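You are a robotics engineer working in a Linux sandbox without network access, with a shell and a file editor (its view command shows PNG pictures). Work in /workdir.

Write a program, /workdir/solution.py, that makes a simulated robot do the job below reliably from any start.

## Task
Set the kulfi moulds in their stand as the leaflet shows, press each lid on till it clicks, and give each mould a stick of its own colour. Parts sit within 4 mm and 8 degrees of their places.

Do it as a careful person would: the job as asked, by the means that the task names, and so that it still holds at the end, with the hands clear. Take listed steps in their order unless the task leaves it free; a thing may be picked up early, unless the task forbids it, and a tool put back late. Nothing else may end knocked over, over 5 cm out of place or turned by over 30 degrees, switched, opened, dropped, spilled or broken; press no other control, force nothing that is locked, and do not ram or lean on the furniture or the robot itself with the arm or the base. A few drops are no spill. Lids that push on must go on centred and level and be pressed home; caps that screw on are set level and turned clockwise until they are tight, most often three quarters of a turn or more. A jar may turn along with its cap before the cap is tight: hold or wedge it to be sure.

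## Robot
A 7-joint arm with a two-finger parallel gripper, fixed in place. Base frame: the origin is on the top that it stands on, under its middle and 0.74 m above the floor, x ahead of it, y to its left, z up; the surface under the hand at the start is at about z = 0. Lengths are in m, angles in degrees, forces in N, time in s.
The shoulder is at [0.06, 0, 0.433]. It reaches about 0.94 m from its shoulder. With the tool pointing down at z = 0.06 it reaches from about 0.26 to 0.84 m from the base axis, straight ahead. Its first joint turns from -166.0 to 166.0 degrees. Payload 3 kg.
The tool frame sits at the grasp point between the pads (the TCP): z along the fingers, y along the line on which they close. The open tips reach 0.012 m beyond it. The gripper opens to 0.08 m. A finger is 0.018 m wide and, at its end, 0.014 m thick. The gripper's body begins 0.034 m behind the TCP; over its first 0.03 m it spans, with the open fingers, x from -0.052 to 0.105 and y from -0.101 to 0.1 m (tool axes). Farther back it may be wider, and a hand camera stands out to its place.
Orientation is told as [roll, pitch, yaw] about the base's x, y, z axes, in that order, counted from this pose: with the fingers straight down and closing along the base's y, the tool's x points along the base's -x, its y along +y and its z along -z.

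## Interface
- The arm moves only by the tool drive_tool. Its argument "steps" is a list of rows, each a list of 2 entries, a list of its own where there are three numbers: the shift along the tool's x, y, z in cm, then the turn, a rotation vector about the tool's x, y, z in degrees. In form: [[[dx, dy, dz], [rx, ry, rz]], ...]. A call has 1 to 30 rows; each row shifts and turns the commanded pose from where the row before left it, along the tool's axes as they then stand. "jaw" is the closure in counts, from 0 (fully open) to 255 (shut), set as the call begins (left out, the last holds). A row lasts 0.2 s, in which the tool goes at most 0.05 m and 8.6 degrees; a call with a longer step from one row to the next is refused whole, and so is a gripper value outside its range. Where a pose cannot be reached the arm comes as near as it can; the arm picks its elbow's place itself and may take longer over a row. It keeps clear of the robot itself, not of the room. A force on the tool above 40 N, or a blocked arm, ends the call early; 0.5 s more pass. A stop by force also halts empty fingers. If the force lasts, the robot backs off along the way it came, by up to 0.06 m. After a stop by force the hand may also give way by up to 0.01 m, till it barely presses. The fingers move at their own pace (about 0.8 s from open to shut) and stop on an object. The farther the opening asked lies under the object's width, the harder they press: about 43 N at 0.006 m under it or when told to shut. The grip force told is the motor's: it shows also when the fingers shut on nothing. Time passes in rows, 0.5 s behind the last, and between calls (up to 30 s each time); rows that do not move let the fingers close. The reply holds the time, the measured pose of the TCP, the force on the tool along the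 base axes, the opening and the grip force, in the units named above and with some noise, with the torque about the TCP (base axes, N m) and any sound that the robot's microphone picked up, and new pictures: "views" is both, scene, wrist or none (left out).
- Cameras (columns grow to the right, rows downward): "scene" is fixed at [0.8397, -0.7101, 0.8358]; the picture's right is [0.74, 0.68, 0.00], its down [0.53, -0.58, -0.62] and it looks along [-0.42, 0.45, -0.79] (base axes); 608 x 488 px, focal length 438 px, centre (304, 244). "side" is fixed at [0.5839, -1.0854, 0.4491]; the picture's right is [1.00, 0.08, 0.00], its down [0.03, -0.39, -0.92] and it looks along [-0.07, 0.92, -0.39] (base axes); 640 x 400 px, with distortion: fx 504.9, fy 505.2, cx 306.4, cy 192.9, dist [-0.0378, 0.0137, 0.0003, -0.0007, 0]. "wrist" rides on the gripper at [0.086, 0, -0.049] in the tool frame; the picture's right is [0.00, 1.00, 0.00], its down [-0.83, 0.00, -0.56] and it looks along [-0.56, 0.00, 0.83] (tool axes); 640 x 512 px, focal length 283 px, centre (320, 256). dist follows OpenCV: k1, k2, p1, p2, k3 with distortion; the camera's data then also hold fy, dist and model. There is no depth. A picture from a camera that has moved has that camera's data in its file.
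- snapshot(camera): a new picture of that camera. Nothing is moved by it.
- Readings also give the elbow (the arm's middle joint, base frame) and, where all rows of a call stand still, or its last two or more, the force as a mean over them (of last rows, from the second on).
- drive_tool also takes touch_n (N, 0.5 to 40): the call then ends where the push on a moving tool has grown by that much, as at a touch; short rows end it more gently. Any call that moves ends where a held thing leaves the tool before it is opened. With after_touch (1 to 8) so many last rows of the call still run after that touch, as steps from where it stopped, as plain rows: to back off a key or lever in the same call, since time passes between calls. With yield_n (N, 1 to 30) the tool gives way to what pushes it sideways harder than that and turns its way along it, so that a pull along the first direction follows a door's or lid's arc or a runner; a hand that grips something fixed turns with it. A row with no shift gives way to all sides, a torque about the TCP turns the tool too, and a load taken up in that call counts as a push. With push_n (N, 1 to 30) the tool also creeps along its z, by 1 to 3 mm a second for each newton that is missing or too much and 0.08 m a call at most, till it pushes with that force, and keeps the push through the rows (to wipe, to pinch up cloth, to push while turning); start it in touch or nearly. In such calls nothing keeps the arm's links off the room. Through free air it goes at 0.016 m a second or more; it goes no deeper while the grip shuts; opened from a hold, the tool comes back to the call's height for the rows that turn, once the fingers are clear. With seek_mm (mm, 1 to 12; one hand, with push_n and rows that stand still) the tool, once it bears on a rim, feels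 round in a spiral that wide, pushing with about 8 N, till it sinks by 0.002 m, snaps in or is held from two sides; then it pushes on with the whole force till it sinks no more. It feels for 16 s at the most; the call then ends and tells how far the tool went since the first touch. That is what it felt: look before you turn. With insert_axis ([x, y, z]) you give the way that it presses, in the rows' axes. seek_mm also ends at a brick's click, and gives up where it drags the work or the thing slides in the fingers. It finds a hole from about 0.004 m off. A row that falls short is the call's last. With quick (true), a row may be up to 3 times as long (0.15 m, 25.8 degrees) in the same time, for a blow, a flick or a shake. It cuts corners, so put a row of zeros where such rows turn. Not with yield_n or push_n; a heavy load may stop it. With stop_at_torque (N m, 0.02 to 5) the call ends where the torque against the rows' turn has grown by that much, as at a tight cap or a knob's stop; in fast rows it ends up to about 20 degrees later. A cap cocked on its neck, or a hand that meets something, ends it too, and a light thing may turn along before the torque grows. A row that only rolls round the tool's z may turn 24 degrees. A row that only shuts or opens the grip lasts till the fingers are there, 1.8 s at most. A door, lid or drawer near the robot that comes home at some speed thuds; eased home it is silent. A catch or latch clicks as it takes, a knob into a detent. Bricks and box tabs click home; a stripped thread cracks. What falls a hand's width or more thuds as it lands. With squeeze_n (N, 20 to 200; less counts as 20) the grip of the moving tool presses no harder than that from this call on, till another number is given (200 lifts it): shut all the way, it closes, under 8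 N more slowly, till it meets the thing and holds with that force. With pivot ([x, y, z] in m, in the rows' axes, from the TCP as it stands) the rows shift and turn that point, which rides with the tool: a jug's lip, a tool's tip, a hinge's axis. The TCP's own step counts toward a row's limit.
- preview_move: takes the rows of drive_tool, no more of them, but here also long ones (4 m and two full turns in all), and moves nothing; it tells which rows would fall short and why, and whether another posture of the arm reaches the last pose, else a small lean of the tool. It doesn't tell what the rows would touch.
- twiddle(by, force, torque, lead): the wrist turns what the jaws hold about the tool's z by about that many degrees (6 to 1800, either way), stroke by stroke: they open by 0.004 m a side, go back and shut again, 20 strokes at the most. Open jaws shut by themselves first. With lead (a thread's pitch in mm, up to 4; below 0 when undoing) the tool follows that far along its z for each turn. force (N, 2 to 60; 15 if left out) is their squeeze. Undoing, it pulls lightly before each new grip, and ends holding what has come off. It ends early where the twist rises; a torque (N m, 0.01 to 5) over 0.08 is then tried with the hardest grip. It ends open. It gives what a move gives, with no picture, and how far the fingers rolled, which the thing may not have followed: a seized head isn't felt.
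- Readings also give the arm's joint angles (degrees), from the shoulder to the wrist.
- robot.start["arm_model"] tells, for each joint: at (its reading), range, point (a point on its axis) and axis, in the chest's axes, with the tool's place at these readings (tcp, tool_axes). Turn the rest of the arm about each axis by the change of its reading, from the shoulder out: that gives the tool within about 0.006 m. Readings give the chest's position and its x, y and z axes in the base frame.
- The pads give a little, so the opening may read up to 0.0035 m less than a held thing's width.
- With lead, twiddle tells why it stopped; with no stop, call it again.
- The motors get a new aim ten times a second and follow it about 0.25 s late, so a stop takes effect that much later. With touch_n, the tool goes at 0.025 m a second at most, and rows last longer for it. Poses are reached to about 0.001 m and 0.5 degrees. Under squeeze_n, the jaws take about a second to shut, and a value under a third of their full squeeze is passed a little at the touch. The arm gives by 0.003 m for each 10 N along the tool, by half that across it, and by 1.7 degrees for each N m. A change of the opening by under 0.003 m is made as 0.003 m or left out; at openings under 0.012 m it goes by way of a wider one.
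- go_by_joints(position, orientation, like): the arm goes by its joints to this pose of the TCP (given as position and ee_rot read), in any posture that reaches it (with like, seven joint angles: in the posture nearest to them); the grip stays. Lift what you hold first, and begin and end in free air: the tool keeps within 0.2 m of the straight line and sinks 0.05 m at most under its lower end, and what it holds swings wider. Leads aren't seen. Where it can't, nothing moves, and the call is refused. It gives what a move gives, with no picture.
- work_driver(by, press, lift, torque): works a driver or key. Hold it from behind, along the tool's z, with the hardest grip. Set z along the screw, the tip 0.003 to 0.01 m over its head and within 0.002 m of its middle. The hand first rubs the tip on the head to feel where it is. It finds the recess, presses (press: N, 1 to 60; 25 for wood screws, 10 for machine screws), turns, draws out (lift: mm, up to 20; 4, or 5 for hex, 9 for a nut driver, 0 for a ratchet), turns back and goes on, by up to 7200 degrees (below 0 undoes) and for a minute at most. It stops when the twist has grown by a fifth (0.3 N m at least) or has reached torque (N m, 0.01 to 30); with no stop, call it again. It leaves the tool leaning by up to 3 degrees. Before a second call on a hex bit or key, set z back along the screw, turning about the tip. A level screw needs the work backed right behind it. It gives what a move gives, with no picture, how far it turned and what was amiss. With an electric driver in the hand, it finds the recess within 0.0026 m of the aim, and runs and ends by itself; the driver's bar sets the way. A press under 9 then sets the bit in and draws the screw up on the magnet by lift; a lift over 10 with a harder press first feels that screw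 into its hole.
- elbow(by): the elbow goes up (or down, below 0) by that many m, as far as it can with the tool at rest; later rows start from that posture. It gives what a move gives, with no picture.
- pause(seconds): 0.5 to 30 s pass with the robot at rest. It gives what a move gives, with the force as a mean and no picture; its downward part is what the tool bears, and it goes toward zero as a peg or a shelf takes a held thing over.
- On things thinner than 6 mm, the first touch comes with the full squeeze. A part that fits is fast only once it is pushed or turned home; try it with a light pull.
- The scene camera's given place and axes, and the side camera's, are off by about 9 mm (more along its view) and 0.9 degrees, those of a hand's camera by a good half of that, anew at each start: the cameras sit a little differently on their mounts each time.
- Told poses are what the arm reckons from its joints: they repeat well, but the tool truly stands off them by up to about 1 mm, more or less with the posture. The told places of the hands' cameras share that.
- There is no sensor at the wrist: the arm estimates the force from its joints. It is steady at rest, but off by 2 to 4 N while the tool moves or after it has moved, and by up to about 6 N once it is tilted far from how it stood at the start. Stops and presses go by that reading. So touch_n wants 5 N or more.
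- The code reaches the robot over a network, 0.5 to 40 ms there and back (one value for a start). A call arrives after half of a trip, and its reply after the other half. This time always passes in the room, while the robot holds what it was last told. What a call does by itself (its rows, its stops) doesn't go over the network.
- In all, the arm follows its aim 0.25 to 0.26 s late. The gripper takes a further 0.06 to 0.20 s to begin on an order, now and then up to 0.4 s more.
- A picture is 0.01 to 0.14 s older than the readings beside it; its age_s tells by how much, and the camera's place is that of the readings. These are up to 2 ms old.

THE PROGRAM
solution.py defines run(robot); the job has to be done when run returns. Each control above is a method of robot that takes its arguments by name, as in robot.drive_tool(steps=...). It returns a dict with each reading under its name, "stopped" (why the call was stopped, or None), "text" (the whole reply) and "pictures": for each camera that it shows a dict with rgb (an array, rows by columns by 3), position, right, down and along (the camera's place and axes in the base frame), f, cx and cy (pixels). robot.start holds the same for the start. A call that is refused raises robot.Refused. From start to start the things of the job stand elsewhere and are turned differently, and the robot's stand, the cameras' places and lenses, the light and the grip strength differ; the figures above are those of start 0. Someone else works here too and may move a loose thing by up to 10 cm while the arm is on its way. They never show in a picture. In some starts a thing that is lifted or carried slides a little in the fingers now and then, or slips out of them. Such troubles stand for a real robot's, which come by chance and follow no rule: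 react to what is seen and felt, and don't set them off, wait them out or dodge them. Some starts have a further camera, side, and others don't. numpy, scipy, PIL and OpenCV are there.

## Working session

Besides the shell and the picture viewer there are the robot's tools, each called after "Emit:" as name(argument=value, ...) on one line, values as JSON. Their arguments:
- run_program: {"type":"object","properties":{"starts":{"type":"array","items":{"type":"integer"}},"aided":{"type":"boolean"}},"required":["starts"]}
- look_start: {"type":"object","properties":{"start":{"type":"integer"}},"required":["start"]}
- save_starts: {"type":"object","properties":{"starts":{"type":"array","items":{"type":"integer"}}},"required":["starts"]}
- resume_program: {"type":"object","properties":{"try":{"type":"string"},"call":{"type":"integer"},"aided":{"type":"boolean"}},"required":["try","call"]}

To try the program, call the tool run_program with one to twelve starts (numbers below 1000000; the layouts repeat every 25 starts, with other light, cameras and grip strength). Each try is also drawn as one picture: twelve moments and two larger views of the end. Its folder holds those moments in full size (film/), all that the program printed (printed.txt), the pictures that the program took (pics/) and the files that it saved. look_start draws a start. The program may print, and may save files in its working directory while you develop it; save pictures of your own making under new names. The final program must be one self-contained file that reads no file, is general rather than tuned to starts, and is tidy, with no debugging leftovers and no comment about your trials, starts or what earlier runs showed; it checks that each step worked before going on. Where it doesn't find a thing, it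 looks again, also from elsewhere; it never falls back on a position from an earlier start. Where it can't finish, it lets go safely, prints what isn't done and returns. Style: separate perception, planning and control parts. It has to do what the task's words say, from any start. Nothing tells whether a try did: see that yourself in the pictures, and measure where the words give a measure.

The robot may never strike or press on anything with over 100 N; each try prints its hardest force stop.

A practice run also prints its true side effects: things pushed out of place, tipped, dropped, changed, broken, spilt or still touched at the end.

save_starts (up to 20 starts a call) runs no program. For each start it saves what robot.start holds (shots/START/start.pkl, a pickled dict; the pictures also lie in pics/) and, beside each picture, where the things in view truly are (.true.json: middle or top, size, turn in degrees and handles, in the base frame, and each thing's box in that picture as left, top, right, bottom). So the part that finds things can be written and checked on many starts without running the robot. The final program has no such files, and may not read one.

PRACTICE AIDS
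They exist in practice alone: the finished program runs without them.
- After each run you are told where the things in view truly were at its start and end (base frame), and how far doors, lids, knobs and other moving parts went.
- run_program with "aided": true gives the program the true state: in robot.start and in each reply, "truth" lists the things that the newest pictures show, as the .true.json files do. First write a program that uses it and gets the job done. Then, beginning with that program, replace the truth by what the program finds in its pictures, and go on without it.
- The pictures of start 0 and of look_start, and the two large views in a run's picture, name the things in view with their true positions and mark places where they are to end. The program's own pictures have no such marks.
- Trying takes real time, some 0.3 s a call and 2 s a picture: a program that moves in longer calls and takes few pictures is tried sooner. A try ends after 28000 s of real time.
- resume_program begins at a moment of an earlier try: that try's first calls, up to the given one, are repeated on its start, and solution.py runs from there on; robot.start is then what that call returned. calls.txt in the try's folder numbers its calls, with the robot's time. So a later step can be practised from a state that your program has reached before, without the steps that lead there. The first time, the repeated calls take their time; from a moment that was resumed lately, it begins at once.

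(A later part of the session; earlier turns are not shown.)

View /workdir/view/a.png

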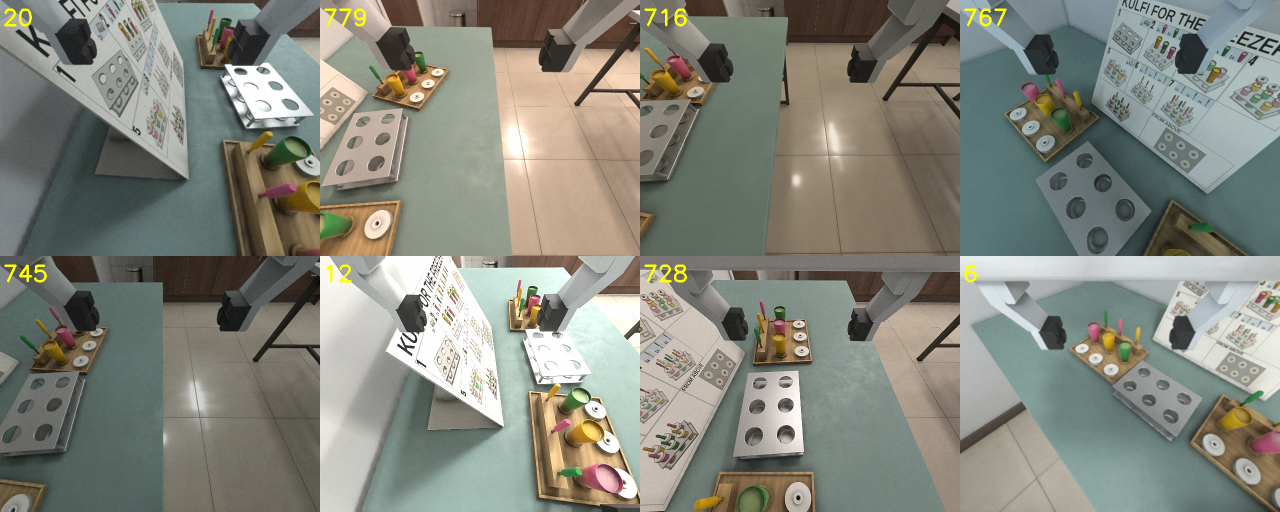

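```bash
cd /workdir; wc -l src/*; cat src/p0_head.py; cat src/p1_see.py
```

```text
  326 src/p0_head.py
  724 src/p1_see.py
  452 src/p2_plan.py
  120 src/p3_ctrl.py
  437 src/p4_job.py
 2059 total
"""Set the kulfi moulds in their stand as the leaflet shows, press a lid on each and add its stick.

Parts: the kit and its geometry, perception, planning, control, and the job itself.
Lengths are in metres, angles in degrees, places in the base frame unless said otherwise.
"""
import copy
from collections import Counter
from contextlib import suppress
from dataclasses import dataclass, field, replace
from itertools import islice, product

import cv2
import numpy as np
from scipy.optimize import least_squares
from scipy.spatial.transform import Rotation

# ======================================================================================
# The kit and its geometry
# ======================================================================================

COLOURS = ("pink", "yellow", "green")
UP = np.array([0.0, 0.0, 1.0])
TOOL_DOWN = np.diag([-1.0, 1.0, -1.0])
CAMERA_PLACE = np.array([0.086, 0.0, -0.049])

MOULD_HEIGHT, MOULD_RADIUS, MOULD_FOOT_RADIUS = 0.075, 0.0208, 0.0138
LID_HEIGHT, LID_RADIUS, LID_ROOF, BOSS_HEIGHT, BOSS_RADIUS = 0.012, 0.0247, 0.003, 0.004, 0.0088
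STICK_LENGTH, HANDLE_LENGTH, HANDLE_RADIUS, SHAFT_RADIUS = 0.104, 0.044, 0.006, 0.0028
HEIGHT = {"mould": MOULD_HEIGHT, "lid": LID_HEIGHT, "stick": STICK_LENGTH}
RADIUS = {"mould": MOULD_RADIUS, "lid": LID_RADIUS, "stick": HANDLE_RADIUS}

STAND_HALF, STAND_TOP, STAND_FLOOR = np.array([0.105, 0.070]), 0.048, 0.008
HOLE_RADIUS, HOLE_PITCH = 0.0191, 0.068
TRAY_FLOOR, TRAY_RIM, TRAY_BAR, TRAY_WALL = 0.008, 0.014, 0.044, 0.0055
TRAY_LOW, TRAY_HIGH = np.array([-0.12, -0.1]), np.array([0.12, 0.093])
TRAY_PITCH, LID_ROW, STICK_ROW = 0.078, -0.070, 0.062
PLATE_LOW, PLATE_HIGH = (-0.3, -0.135, 0.072), (0.151, 0.22, 0.10)
SHEET_WIDTH, SHEET_HEIGHT, SHEET_SLOPE = 0.42, 0.297, 60.0


def turn(axis, angle):
    return Rotation.from_euler(axis, angle, degrees=True).as_matrix()


def unit(vector):
    return vector / np.linalg.norm(vector, axis=-1, keepdims=True)


def dot(a, b):
    return (a * b).sum(-1)


def azimuth(vector):
    return float(np.degrees(np.arctan2(vector[1], vector[0])))


def wrap(angle):
    return (angle + 180.0) % 360.0 - 180.0


def axes_along(axis):
    """The axes that the least rotation of the vertical onto this direction gives; there may be many at once."""
    level = np.hypot(axis[..., 0], axis[..., 1]) + 1e-12
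    hinge = np.cross(UP, axis + [1e-12, 0.0, 0.0]) / level[..., None]
    return Rotation.from_rotvec(hinge * np.arctan2(level, axis[..., 2])[..., None]).as_matrix()


def tilt_of(direction):
    return float(np.degrees(np.arccos(np.clip(direction[2], -1, 1))))


def at_height(point, z):
    return np.array([point[0], point[1], z])


def apart(a, b):
    """The distance of two places as seen from above."""
    return float(np.hypot(a[0] - b[0], a[1] - b[1]))


@dataclass
class Pose:
    """A frame: its origin, and its axes as columns."""
    p: np.ndarray
    R: np.ndarray

    def outward(self, points):
        return self.p + np.asarray(points, float) @ self.R.T

    def inward(self, points):
        return (np.asarray(points, float) - self.p) @ self.R

    def then(self, inner):
        """The frame that stands at inner within this one."""
        return Pose(self.outward(inner.p), self.R @ inner.R)

    def inverse(self):
        return Pose(-self.p @ self.R, self.R.T)

    def shifted(self, shift):
        return Pose(self.p + shift, self.R)

    def raised(self, height):
        return self.shifted(height * UP)

    @property
    def yaw(self):
        return azimuth(self.R[:, 0])


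ORIGIN = Pose(np.zeros(3), np.eye(3))


def angle_between(a, b):
    return float(np.degrees(Rotation.from_matrix(a.R.T @ b.R).magnitude()))


def on_bench(place, yaw):
    return Pose(at_height(place, 0.0), turn("z", yaw))


def tool_axes(heading, lean=0.0):
    """Fingers down, closing across the heading, their tips leaning ahead; the camera is behind."""
    return turn("z", heading) @ turn("y", -lean) @ TOOL_DOWN


def told_pose(reading):
    return Pose(np.array(reading["position"], float), turn("xyz", reading["ee_rot"]) @ TOOL_DOWN)


@dataclass(eq=False)
class Part:
    """A mould, lid or stick: the middle of its upper face (a lid's without the boss), and its axes, z upward.

    While a pose is searched for, top and axes may hold many at once.
    """
    kind: str
    colour: str
    top: np.ndarray
    axes: np.ndarray = field(default_factory=lambda: np.eye(3))
    doubtful: bool = False

    @property
    def frame(self):
        return Pose(self.top, self.axes)

    @property
    def middle(self):
        return self.top - self.axes[..., 2] * HEIGHT[self.kind] / 2

    @property
    def tilt(self):
        return tilt_of(self.axes[:, 2])

    @property
    def points(self):
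        return self.frame.outward(part_points(self.kind))

    def moved(self, shift):
        return replace(self, top=self.top + shift)

    def laid(self, middle, axis):
        return replace(self, top=middle + axis * HEIGHT[self.kind] / 2, axes=axes_along(axis))

    def __str__(self):
        return f"{self.colour} {self.kind}"


@dataclass
class Pinch:
    """How the fingers take a part: how far from its top, its thickness there, and their opening.

    They close across its axis or from end to end, and may stop short of their full depth by so much.
    """
    depth: float
    thickness: float
    opening: float
    shortfall: float
    endwise: bool = False


@dataclass
class Hold:
    """A part in the fingers: its top in the tool's frame, and the lean and roll of the tool against it."""
    part: Part
    pinch: Pinch
    top: np.ndarray
    lean: float
    roll: float = 0.0

    @property
    def frame(self):
        return Pose(self.top, tool_axes(0.0, self.lean).T @ turn("x", self.roll))

    def carried(self, tool):
        """The part where it is with the tool at this pose."""
        frame = tool.then(self.frame)
        return replace(self.part, top=frame.p, axes=frame.R)

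    def tool_pose(self, top, heading):
        """Where the tool has to be for the part to stand upright with its top here."""
        return Pose(top, turn("z", heading)).then(self.frame.inverse())


@dataclass(eq=False)
class Socket:
    """One place in the stand; row 0 is the back row, column 0 the left one."""
    row: int
    column: int
    colour: str = None
    parts: dict = field(default_factory=dict)
    clicked: bool = False

    @property
    def uppermost(self):
        return next(reversed(self.parts.values()), None)

    @property
    def due(self):
        return next((kind for kind in HEIGHT if kind not in self.parts), None)

    def colour_of(self, kind):
        return "white" if kind == "lid" else self.colour

    def takes(self, part):
        return part.kind == self.due and part.colour == self.colour_of(part.kind)

    @property
    def local(self):
        return np.array([self.column - 1.0, 0.5 - self.row, 0.0]) * HOLE_PITCH

    def __str__(self):
        return f"{('back', 'front')[self.row]} {('left', 'middle', 'right')[self.column]} place"


@dataclass
class Bench:
    """What is known of the things. The y axes of stand, trays and leaflet point to the back."""
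    stand: Pose = None
    leaflet: Pose = None
    trays: list = field(default_factory=list)
    loose: list = field(default_factory=list)
    sockets: list = field(default_factory=list)
    attempts: list = field(default_factory=list)

    def parts(self):
        return self.loose + self.placed()

    def placed(self):
        return [part for socket in self.sockets for part in socket.parts.values()]

    def grips_tried(self, part):
        return [grip for top, grip in self.attempts if np.linalg.norm(top - part.top) < 0.008]

    def lacking(self, held=None):
        """The kinds and colours of which fewer loose parts are known for sure than the places still need."""
        wanted = Counter((kind, socket.colour_of(kind)) for socket in self.sockets for kind in HEIGHT
                         if kind not in socket.parts)
        known = [part for part in self.loose if not part.doubtful] + ([held] if held else [])
        return list(wanted - Counter((part.kind, part.colour) for part in known))

    def move_stand(self, stand):
        for part in self.placed():
            part.top = stand.outward(self.stand.inward(part.top))
        self.stand = stand
        return self


def hull_points(low, high, low_end=None, high_end=None, spacing=0.006):
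    """Points on a block whose (x, y) bounds go from low..high to low_end..high_end along z."""
    counts = [int(np.ceil(abs(b - a) / spacing)) + 1 for a, b in zip(low, high)]
    grid = np.stack(np.meshgrid(*[np.linspace(0, 1, n) for n in counts]), -1).reshape(-1, 3)
    grid = grid[((grid == 0) | (grid == 1)).any(1)]
    start, stop = np.tile(low, (len(grid), 1)), np.tile(high, (len(grid), 1))
    if low_end is not None:
        start[:, :2] += grid[:, 2:] * np.subtract(low_end, low[:2])
        stop[:, :2] += grid[:, 2:] * np.subtract(high_end, high[:2])
    return start + grid * (stop - start)


def ring_points(radius, heights, count=24):
    angles = np.linspace(0, 2 * np.pi, count, endpoint=False)
    return np.concatenate([np.c_[r * np.cos(angles), r * np.sin(angles), np.full(count, z)]
                           for r, z in np.broadcast(radius, heights)])


FINGER_TIP, FINGER_HALF_WIDTH, FULL_OPENING = 0.012, 0.009, 0.08
HAND_BODY = np.concatenate([
    hull_points((-0.029, -0.103, -0.115), (0.029, 0.103, -0.034), (-0.019, -0.101), (0.019, 0.101), 0.009),
    hull_points((-0.052, -0.017, -0.082), (-0.030, 0.017, -0.043), spacing=0.009),
    hull_points((-0.013, -0.014, -0.013), (0.013, 0.014, 0.013), spacing=0.009) @ turn("y", -34).T
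    + [0.089, 0.0, -0.062],
    np.linspace([0.03, 0.0, -0.098], [0.08, 0.0, -0.070], 7),
    ring_points(0.046, np.arange(-0.24, -0.10, 0.02))])
FINGER = np.concatenate([
    hull_points((-0.009, 0.0, -0.007), (0.009, 0.014, FINGER_TIP), (-0.009, 0.0), (0.009, 0.012), 0.005),
    hull_points((-0.0105, 0.008, -0.027), (0.0105, 0.026, -0.007), (-0.009, 0.0), (0.009, 0.014), 0.007)])


def finger_points(opening):
    finger = FINGER + [0.0, opening / 2, 0.0]
    return np.concatenate([finger, finger * [1, -1, 1]])


def hand_points(opening):
    return np.concatenate([HAND_BODY, finger_points(opening)])


def part_points(kind):
    """Points on a part, counted from its top."""
    if kind == "mould":
        return ring_points(np.linspace(MOULD_RADIUS, MOULD_FOOT_RADIUS, 6), np.linspace(0, -MOULD_HEIGHT, 6), 16)
    if kind == "lid":
        return ring_points(LID_RADIUS, [0.0, -LID_HEIGHT])
    heights = np.linspace(0, -STICK_LENGTH, 13)
    return ring_points(np.where(heights > -HANDLE_LENGTH, HANDLE_RADIUS, SHAFT_RADIUS), heights, 8)


def sheet_frame(leaflet):
    """The leaflet's face: the origin in the middle of its lower edge, y up the slope."""
    return Pose(leaflet.p, leaflet.R @ turn("x", SHEET_SLOPE))


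class Trouble(Exception):
    """A step did not work."""



# ======================================================================================
# Perception: pictures and edges
# ======================================================================================

FINGER_LINK = hull_points((-0.012, 0.016, -0.040), (0.012, 0.044, -0.012), (-0.010, 0.003), (0.010, 0.020), 0.03)
PLATE = hull_points(PLATE_LOW, PLATE_HIGH, spacing=0.01)
WORKSPACE, STEEP = 1.05, 0.5


def ramp(value, zero, one):
    return np.clip((value - zero) / (one - zero), 0.0, 1.0)


def edge_weight(length):
    return np.sqrt(np.minimum(length / 3, 1))


def small_move(values):
    """The frame for a shift and a rotation vector."""
    return Pose(np.array(values[:3], float), Rotation.from_rotvec(values[3:6], degrees=True).as_matrix())


def paint_maps(image):
    """For each colour of the kit, how well each pixel has it; and how well it is a dark spot on white."""
    hue, saturation, value = cv2.split(cv2.cvtColor(image / 255, cv2.COLOR_RGB2HSV))
    lit = ramp(value, 0.04, 0.10)
    white = ramp(saturation, 0.25, 0.15) * ramp(value, 0.15, 0.25)
    spot = cv2.morphologyEx(value, cv2.MORPH_CLOSE, np.ones((15, 15))) - value
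    line = np.max([cv2.morphologyEx(spot, cv2.MORPH_OPEN, kernel.astype(np.uint8))
                   for kernel in (np.ones((1, 17)), np.ones((17, 1)), np.eye(13), np.eye(13)[::-1])], 0)
    bore = ramp((spot - line) / (value + spot + 1e-3), 0.1, 0.3) * ramp(cv2.blur(white, (25, 25)), 0.5, 0.7)
    return {"pink": ramp(np.abs(wrap(hue - 341)), 32, 22) * ramp(saturation, 0.15, 0.23) * lit,
            "yellow": ramp(np.abs(wrap(hue - 46)), 15, 10) * ramp(saturation, 0.50, 0.60) * lit,
            "green": ramp(np.abs(wrap(hue - 110)), 46, 36) * ramp(saturation, 0.18, 0.27) * lit,
            "white": white, "bore": cv2.dilate(bore, np.ones((5, 5)))}


class View:
    """A picture of the wrist camera. Curves are arrays of short segments, of shape (..., count, 2, 3)."""

    def __init__(self, reading, mount_error, tint):
        picture = reading["pictures"]["wrist"]
        balanced = np.minimum(picture["rgb"] / tint, 255 / max(tint))
        self.image = cv2.GaussianBlur(balanced.astype(np.float32), (0, 0), 0.7)
        self.focal, self.centre = picture["f"], np.array([picture["cx"], picture["cy"]]) - 0.5
        self.tool = told_pose(reading)
        axes = np.array([picture["right"], picture["down"], picture["along"]], float).T
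        self.told = Pose(self.tool.outward(CAMERA_PLACE), Rotation.from_matrix(axes).as_matrix())
        self.camera = self.told.then(mount_error)
        self.paint = paint_maps(self.image)
        self.grains = {}
        self.free = np.zeros(self.image.shape[:2], np.float32)
        self.free[3:-12, 3:-3] = 1
        for side in (1, -1):
            for piece in (FINGER[FINGER[:, 2] > -0.008], FINGER_LINK):
                self.cover(self.tool.outward((piece + [0.0, reading["width"] / 2, 0.0]) * [1, side, 1]))

    def project(self, points):
        local = self.camera.inward(points)
        return local[..., :2] / np.maximum(local[..., 2:], 1e-3) * self.focal + self.centre

    def cover(self, points):
        """Leave out the pixels that a convex thing hides."""
        points = points[self.camera.inward(points)[:, 2] > 0.005]
        if len(points):
            hull = cv2.convexHull(np.round(self.project(points)).astype(np.int32))
            cv2.fillConvexPoly(self.free, hull, 0)
            cv2.polylines(self.free, [hull], True, 0, 5)

    def less(self, things):
        view = copy.copy(self)
        view.free = self.free.copy()
        for points in things:
            view.cover(points)
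        return view

    def behind(self, things, place):
        """This view less what is hidden by those of the things that are nearer or higher than the place."""
        return self.less(points for points in things if points[:, 2].mean() > place[2]
< truncated lines 415-769 >
...   """Middles and axes, drawn at random and mostly at rest, along which at least two views show the part's colour."""
    def painted(points, colour=part.colour):
        shares = [view.sample(view.paint[colour] * view.free, view.project(points)) for view in views]
        return np.sort(shares, 0)[-2:].min(0)

    draw = np.random.default_rng(0)
    middles = draw.uniform(at_height(centre - radius, 0.003), at_height(centre + radius, 0.125), (1000000, 3))
    weights = (painted(middles) > 0.5) + (100.0 * painted(middles, "bore") if part.kind == "lid" else 0.0)
    if not weights.any():
        return middles[:0], middles[:0]
    middles, axes = draw.choice(middles, 400000, p=weights / weights.sum()), unit(draw.normal(size=(400000, 3)))
    middles = np.where(draw.random((len(axes), 1)) < 0.7, settled(bench, part.kind, middles, axes), middles)
    reach = max(0.45 * HEIGHT[part.kind], 0.8 * RADIUS[part.kind])
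    ways = np.moveaxis(axes_along(axes), -1, 0)[:2] if part.kind == "lid" else (axes, axes)
    paint = sum(painted(middles + side * reach * way) for way in ways for side in (-1, 1))
    if part.kind == "lid":
        paint += 3 * painted(middles + axes * LID_HEIGHT / 2, "bore")
    best = np.argsort(-paint.round(1), kind="stable")[:DRAWS[part.kind]]
    return middles[best], axes[best]


def find_stray(views, bench, part, centre, radius, leniency=0.0):
    """The part, in any pose about a centre, as views from several sides show it, or None.

    Many poses are tried, and the best breed new ones ever closer to themselves.
    """
    def rated(poses, blur):
        return np.mean([likeness(view, poses, blur, whole=True) for view in views], 0)

    alike = [other for other in bench.parts() if other.colour == part.colour and not other.doubtful]
    views, draw = [uncluttered(view, bench, alike) for view in views], np.random.default_rng(0)
    middles, axes = likely_poses(views, bench, part, centre, radius)
    if not len(middles):
        return None
    for blur, shift, tip in ((3.5, 0.004, 0.1), (3.0, 0.003, 0.07), (2.0, 0.002, 0.05), (1.5, 0.001, 0.03), (1.5, 0, 0)):
        scores = np.concatenate([rated(part.laid(middles[k:k + 5000], axes[k:k + 5000]), blur)
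                                 for k in range(0, len(axes), 5000)])
        parents = peaks(np.c_[middles, 0.03 * axes], scores, shift + 0.002, -1.0, 100)
        middles, axes = np.repeat(middles[parents], 30, 0), np.repeat(axes[parents], 30, 0)
        child = (np.arange(len(axes)) % 30 > 0)[:, None]
        middles = middles + child * draw.normal(size=axes.shape) * shift
        axes = unit(axes + child * draw.normal(size=axes.shape) * tip * (2.5 if part.kind == "lid" else 1))
        axes[1::30] *= -1
    best = max((refine_freely(views, part.laid(middles[k], axes[k])) for k in range(0, min(len(axes), 120), 30)),
               key=lambda fit: rated(fit, 1.0))
    if rated(best, 1.0) < STRAY[part.kind] * (1 - leniency):
        return None
    return best.laid(best.middle, UP) if best.tilt < UPRIGHT else best


def tray_slots(kind):
    return [(k * TRAY_PITCH, {"lid": LID_ROW, "mould": 0.0, "stick": STICK_ROW}[kind], 0.0) for k in (-1, 0, 1)]


def astray(bench, part):
    """Whether a loose part is anywhere else than upright in its row on a tray."""
    slots = [slot for tray in bench.trays for slot in tray.outward(tray_slots(part.kind))]
    return part.tilt > UPRIGHT or all(apart(part.top, slot) > 0.012 for slot in slots)


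def find_trays(bench):
    """The trays' poses, from the rows in which the loose parts stand."""
    places = np.array([part.top[:2] for part in bench.loose]).reshape(-1, 2)
    slots = np.array([tray_slots(part.kind) for part in bench.loose])

    def misfit(values):
        gaps = on_bench(values, values[2]).outward(slots)[..., :2] - places[:, None]
        return gaps[np.arange(len(gaps)), dot(gaps, gaps).argmin(1)] / 0.005

    def members(values):
        return np.exp(-dot(misfit(values), misfit(values)) / 4).sum()

    trays = []
    guesses = [(*(place - (turn("z", yaw) @ slot)[:2]), yaw) for place, own in zip(places, slots) for slot in own
               for yaw in bench.stand.yaw + np.arange(-45, 46, 3)]
    for guess in sorted(guesses, key=members, reverse=True):
        if members(guess) > 2.2 and all(apart(guess, tray.p) > 0.25 for tray in trays):
            fit = least_squares(lambda values: misfit(values).ravel(), guess, loss="arctan", x_scale=[0.005, 0.005, 2])
            trays.append(on_bench(fit.x, fit.x[2]))
    return trays


def find_held(view, hold):
    """How a part now sits in the fingers, or None. It may have slid down; other changes need clear evidence."""
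    def held(values):
        return Hold(hold.part, hold.pinch, values[:3], *values[3:])

    def model(values, _):
        return outline(view, held(values).carried(view.tool), True)

    def likeliest(tilt, shifts):
        part = replace(hold, lean=hold.lean + tilt).carried(view.tool).moved(shifts @ view.tool.R.T)
        scores = view.support(outline(view, part, True), 1.5) - 3 * np.linalg.norm(shifts, axis=1) - 0.003 * abs(tilt)
        return scores.max(), *(hold.top + shifts[scores.argmax()]), hold.lean + tilt, hold.roll

    def rated(guess, spread, handicap):
        values = fit_edges([view], model, guess, spread, (3.0, 2.0, 1.5))
        return view.snugness(model(values, view)) - handicap, held(values)

    tight, loose = [0.0002, 0.0002, 0.0005, 0.25, 0.25], [0.002, 0.0004, 0.002, 1.0, 1.0]
    slides = np.outer(np.arange(-0.002, 0.025, 0.0005), view.tool.R.T @ -UP)
    fits = [rated(likeliest(0, slides)[1:], tight, 0.0)]
    if fits[0][0] < 0.7:
        shifts = np.mgrid[-12:13, 0:1, -12:25].reshape(3, -1).T * 0.001
        guesses = sorted((likeliest(tilt, shifts) for tilt in range(-30, 31, 3)), reverse=True)
        fits += [rated(guess[1:], loose, 0.15) for guess in guesses[:5]]
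    score, best = max(fits, key=lambda fit: fit[0])
    return best if score > HELD else None


# ======================================================================================
# Perception: the stand and the leaflet
# ======================================================================================

def socket_ring(socket):
    """The middle, in the stand's frame, and the radius of the uppermost ring that a place shows."""
    for kind in ("lid", "mould"):
        if kind in socket.parts:
            return at_height(socket.local, socket.parts[kind].top[2]), RADIUS[kind]
    return at_height(socket.local, STAND_TOP), HOLE_RADIUS


def stand_curves(sockets):
    return np.concatenate([rectangle(-STAND_HALF, STAND_HALF, STAND_TOP)]
                          + [middle + arc(radius, 0.0, count=16) for middle, radius in map(socket_ring, sockets)])


def fit_stand(views, sockets, stand):
    curves = stand_curves(sockets)
    values = fit_edges(views, lambda values, _: on_bench(values, values[2]).outward(curves),
                       [*stand.p[:2], stand.yaw], [0.01, 0.01, 5.0])
    return on_bench(values, values[2])


def stand_view(view, bench):
    """The view less what the parts hide of the stand's top."""
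    return view.behind(hulls(bench.loose), at_height(bench.stand.p, STAND_TOP)).less(hulls(bench.placed(), STAND_TOP))


def stand_evidence(view, bench):
    """How well a view bears out the stand's edges and its places; one of these may be hidden or changed."""
    bare, scores = stand_view(view, bench), []
    for socket in bench.sockets:
        part = socket.uppermost
        hole = bench.stand.outward(at_height(socket.local, STAND_TOP) + arc(HOLE_RADIUS, 0.0))
        if part is not None:
            scores.append(likeness(among(view, bench, part), part, 2.0, True))
        else:
            covered = view.in_sight(hole) - bare.in_sight(hole) > 0.65
            scores.append(NEW if covered else bare.support(hole, 1.5, 0.35))
    edges = bare.support(bench.stand.outward(rectangle(-STAND_HALF, STAND_HALF, STAND_TOP)), 1.5, 0.5)
    return (edges + sorted(scores)[1] + np.mean(scores)) / 3


def guess_stands(view, bench):
    """Likely poses of the stand: each ring in the picture is tried as each of its places."""
    curves, rings, guesses = stand_curves(bench.sockets), {}, []
    yaws = range(0, 180, 2) if bench.stand is None else bench.stand.yaw + np.arange(-60, 61, 2)
    for middle, radius in map(socket_ring, bench.sockets):
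        if radius not in rings:
            places = view.places(middle[2], 2, 0.9)
            if bench.stand is not None:
                places = places[np.linalg.norm(places - bench.stand.p, axis=1) < 0.25]
            scores = view.support(places[:, None, None] + arc(radius, 0.0, count=12), 1.5, 0.8)
            rings[radius] = places[peaks(places, scores, radius, 0.2, 40)]
        for yaw in yaws if len(rings[radius]) else ():
            origins = rings[radius] - turn("z", yaw) @ middle
            scores = view.support(origins[:, None, None] + curves @ turn("z", yaw).T, 1.5, 0.7)
            guesses += [(scores[index], *origins[index][:2], yaw) for index in peaks(origins, scores, 0.02, 0.1, 2)]
    guesses = np.reshape(guesses, (-1, 4))
    stands = [on_bench(guesses[index, 1:], guesses[index, 3])
              for index in peaks(guesses[:, 1:] * [1, 1, 0.002], guesses[:, 0], 0.01, 0.1, 5)]
    return stands if bench.stand is None else stands + [bench.stand]


def find_stand(view, bench):
    """The stand's pose, or None."""
    stands = [fit_stand([view], bench.sockets, stand) for stand in guess_stands(view, bench)]
    scores = [stand_evidence(view, copy.deepcopy(bench).move_stand(stand)) for stand in stands]
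    return stands[np.argmax(scores)] if stands and max(scores) > NEW else None


def confirm_stand(view, bench):
    """The stand's pose if the view shows it about where it was thought to be, or None."""
    view = stand_view(view, bench)
    empty = [Socket(socket.row, socket.column) for socket in bench.sockets]
    stand = fit_stand([view], empty, bench.stand)
    return stand if view.support(stand.outward(stand_curves(empty)), 1.5, 0.15) > NEW else None


def calibrate(views, bench):
    """The stand's pose and the error of the camera's mount, from views of the empty stand from all sides."""
    curves, spread = stand_curves(bench.sockets), np.array([0.05, 0.05, 20.0, 0.005, 0.005, 0.009, 0.7, 0.7, 0.7])

    def model(values, view):
        true_camera = view.told.then(small_move(values[3:]))
        return view.camera.outward(true_camera.inward(on_bench(values, values[2]).outward(curves)))

    def fitting(values, view):
        return view.support(model(values, view), 1.5, 0.7)

    def unshifted(stand):
        return np.r_[stand.p[:2], stand.yaw, np.zeros(6)]

    seen = []
    for view in views:
        fits = [fit_edges([view], model, unshifted(stand), spread, (8.0, 5.0, 3.0, 1.5))
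                for stand in guess_stands(view, bench)]
        best = max(fits, key=lambda values: fitting(values, view))
        if fitting(best, view) > NEW:
            seen.append((view, view.project(model(best, view))))
    guess = unshifted(bench.stand)

    def misfit(change):
        gaps = [view.project(model(guess + change * spread, view)) - pixels for view, pixels in seen]
        return np.concatenate([np.ravel(gaps) / 2, change])

    guess = guess + least_squares(misfit, np.zeros(9), loss="soft_l1").x * spread
    values = fit_edges(views, model, guess, spread, (3.0, 2.0, 1.5))
    if len(views) < 3 or min(fitting(values, view) for view in views) < NEW:
        raise Trouble("the views of the stand do not agree")
    return on_bench(values, values[2]), small_move(values[3:])


PLAN_MIDDLE, PLAN_HALF = np.array([0.1008, 0.0454, 0.0]), np.array([0.0519, 0.0345])
PLAN_SCALE, DISC_RADIUS, DOT_RADIUS = 0.488, 0.0115, 0.0018


def plan_curves(sockets):
    """The leaflet's drawing of the stand from above, in the sheet's frame."""
    return PLAN_MIDDLE + np.concatenate([rectangle(-PLAN_HALF, PLAN_HALF, count=6)]
                                        + [PLAN_SCALE * s.local + arc(DISC_RADIUS, 0.0, count=8) for s in sockets])


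def sheet_curves(sockets):
    edges = rectangle((-SHEET_WIDTH / 2, 0.0), (SHEET_WIDTH / 2, SHEET_HEIGHT), count=8)
    return np.concatenate([edges[edges[:, :, 1].max(1) < SHEET_HEIGHT / 2], plan_curves(sockets)])


def find_leaflet(view, sockets, stand):
    """The score and the pose that fit best for a leaflet behind the stand."""
    curves, found = sheet_curves(sockets), []
    grid = np.mgrid[-0.2:0.2:0.005, 0.12:0.42:0.005, 0:1].reshape(3, -1).T
    origins = stand.outward(grid)
    for yaw in stand.yaw + np.arange(-39, 40, 3):
        turned = sheet_frame(on_bench((0.0, 0.0), yaw)).outward(curves)
        scores = view.support(origins[:, None, None] + turned, 2.0, 0.8)
        found += [(scores[index], *origins[index][:2], yaw) for index in peaks(origins, scores, 0.02, 0.1, 2)]

    def model(values, _):
        return sheet_frame(on_bench(values, values[2])).outward(curves)

    fits = [fit_edges([view], model, guess[1:], [0.02, 0.02, 5.0]) for guess in sorted(found, reverse=True)[:6]]
    rated = [(view.support(model(values, view), 1.0, 0.8), on_bench(values, values[2])) for values in fits]
    return max(rated, key=lambda entry: entry[0], default=(0.0, None))


def paper_tint(views, leaflet):
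    """The colour that the light and the camera give to white, as the leaflet's paper shows it."""
    face = sheet_frame(leaflet).outward(np.mgrid[-0.2:0.2:0.005, 0.005:0.15:0.005, 0:1].reshape(3, -1).T)
    pixels = np.concatenate([view.sample(view.image, view.project(face))[view.sample(view.free, view.project(face)) > 0]
                             for view in views])
    pixels = pixels[np.argsort(pixels.max(1))]
    pixels = pixels[:max(len(pixels) // 10, np.searchsorted(pixels.max(1), 245))]
    return np.median(pixels / np.maximum(pixels[:, 1:2], 1), 0)


def read_leaflet(view, sockets, leaflet):
    """The colour that the leaflet's plan shows in each place, or None if it isn't clear."""
    curves = plan_curves(sockets)

    def sheet(values):
        return sheet_frame(leaflet).then(small_move(values))

    values = fit_edges([view], lambda values, _: sheet(values).outward(curves), np.zeros(6),
                       [0.01, 0.01, 0.005, 2.0, 2.0, 2.0], (6.0, 4.0, 2.5, 1.5))
    if view.support(sheet(values).outward(curves), 1.0, 1.0) < SURE:
        return None
    colours = []
    for socket in sockets:
        spot, paper = (view.sample(view.image, view.project(sheet(values).outward(
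            PLAN_MIDDLE + PLAN_SCALE * socket.local + ring_points(radius, [0.0])))).mean(0)
            for radius in (DOT_RADIUS / 2, 0.75 * DISC_RADIUS))
        hue, saturation, _ = cv2.cvtColor(np.float32([[spot / paper]]), cv2.COLOR_RGB2HSV)[0, 0]
        misses = [abs(wrap(hue - own)) for own in (338, 45, 125)]
        if saturation < 0.12 or min(misses) > 35:
            return None
        colours.append(COLOURS[int(np.argmin(misses))])
    return colours
```

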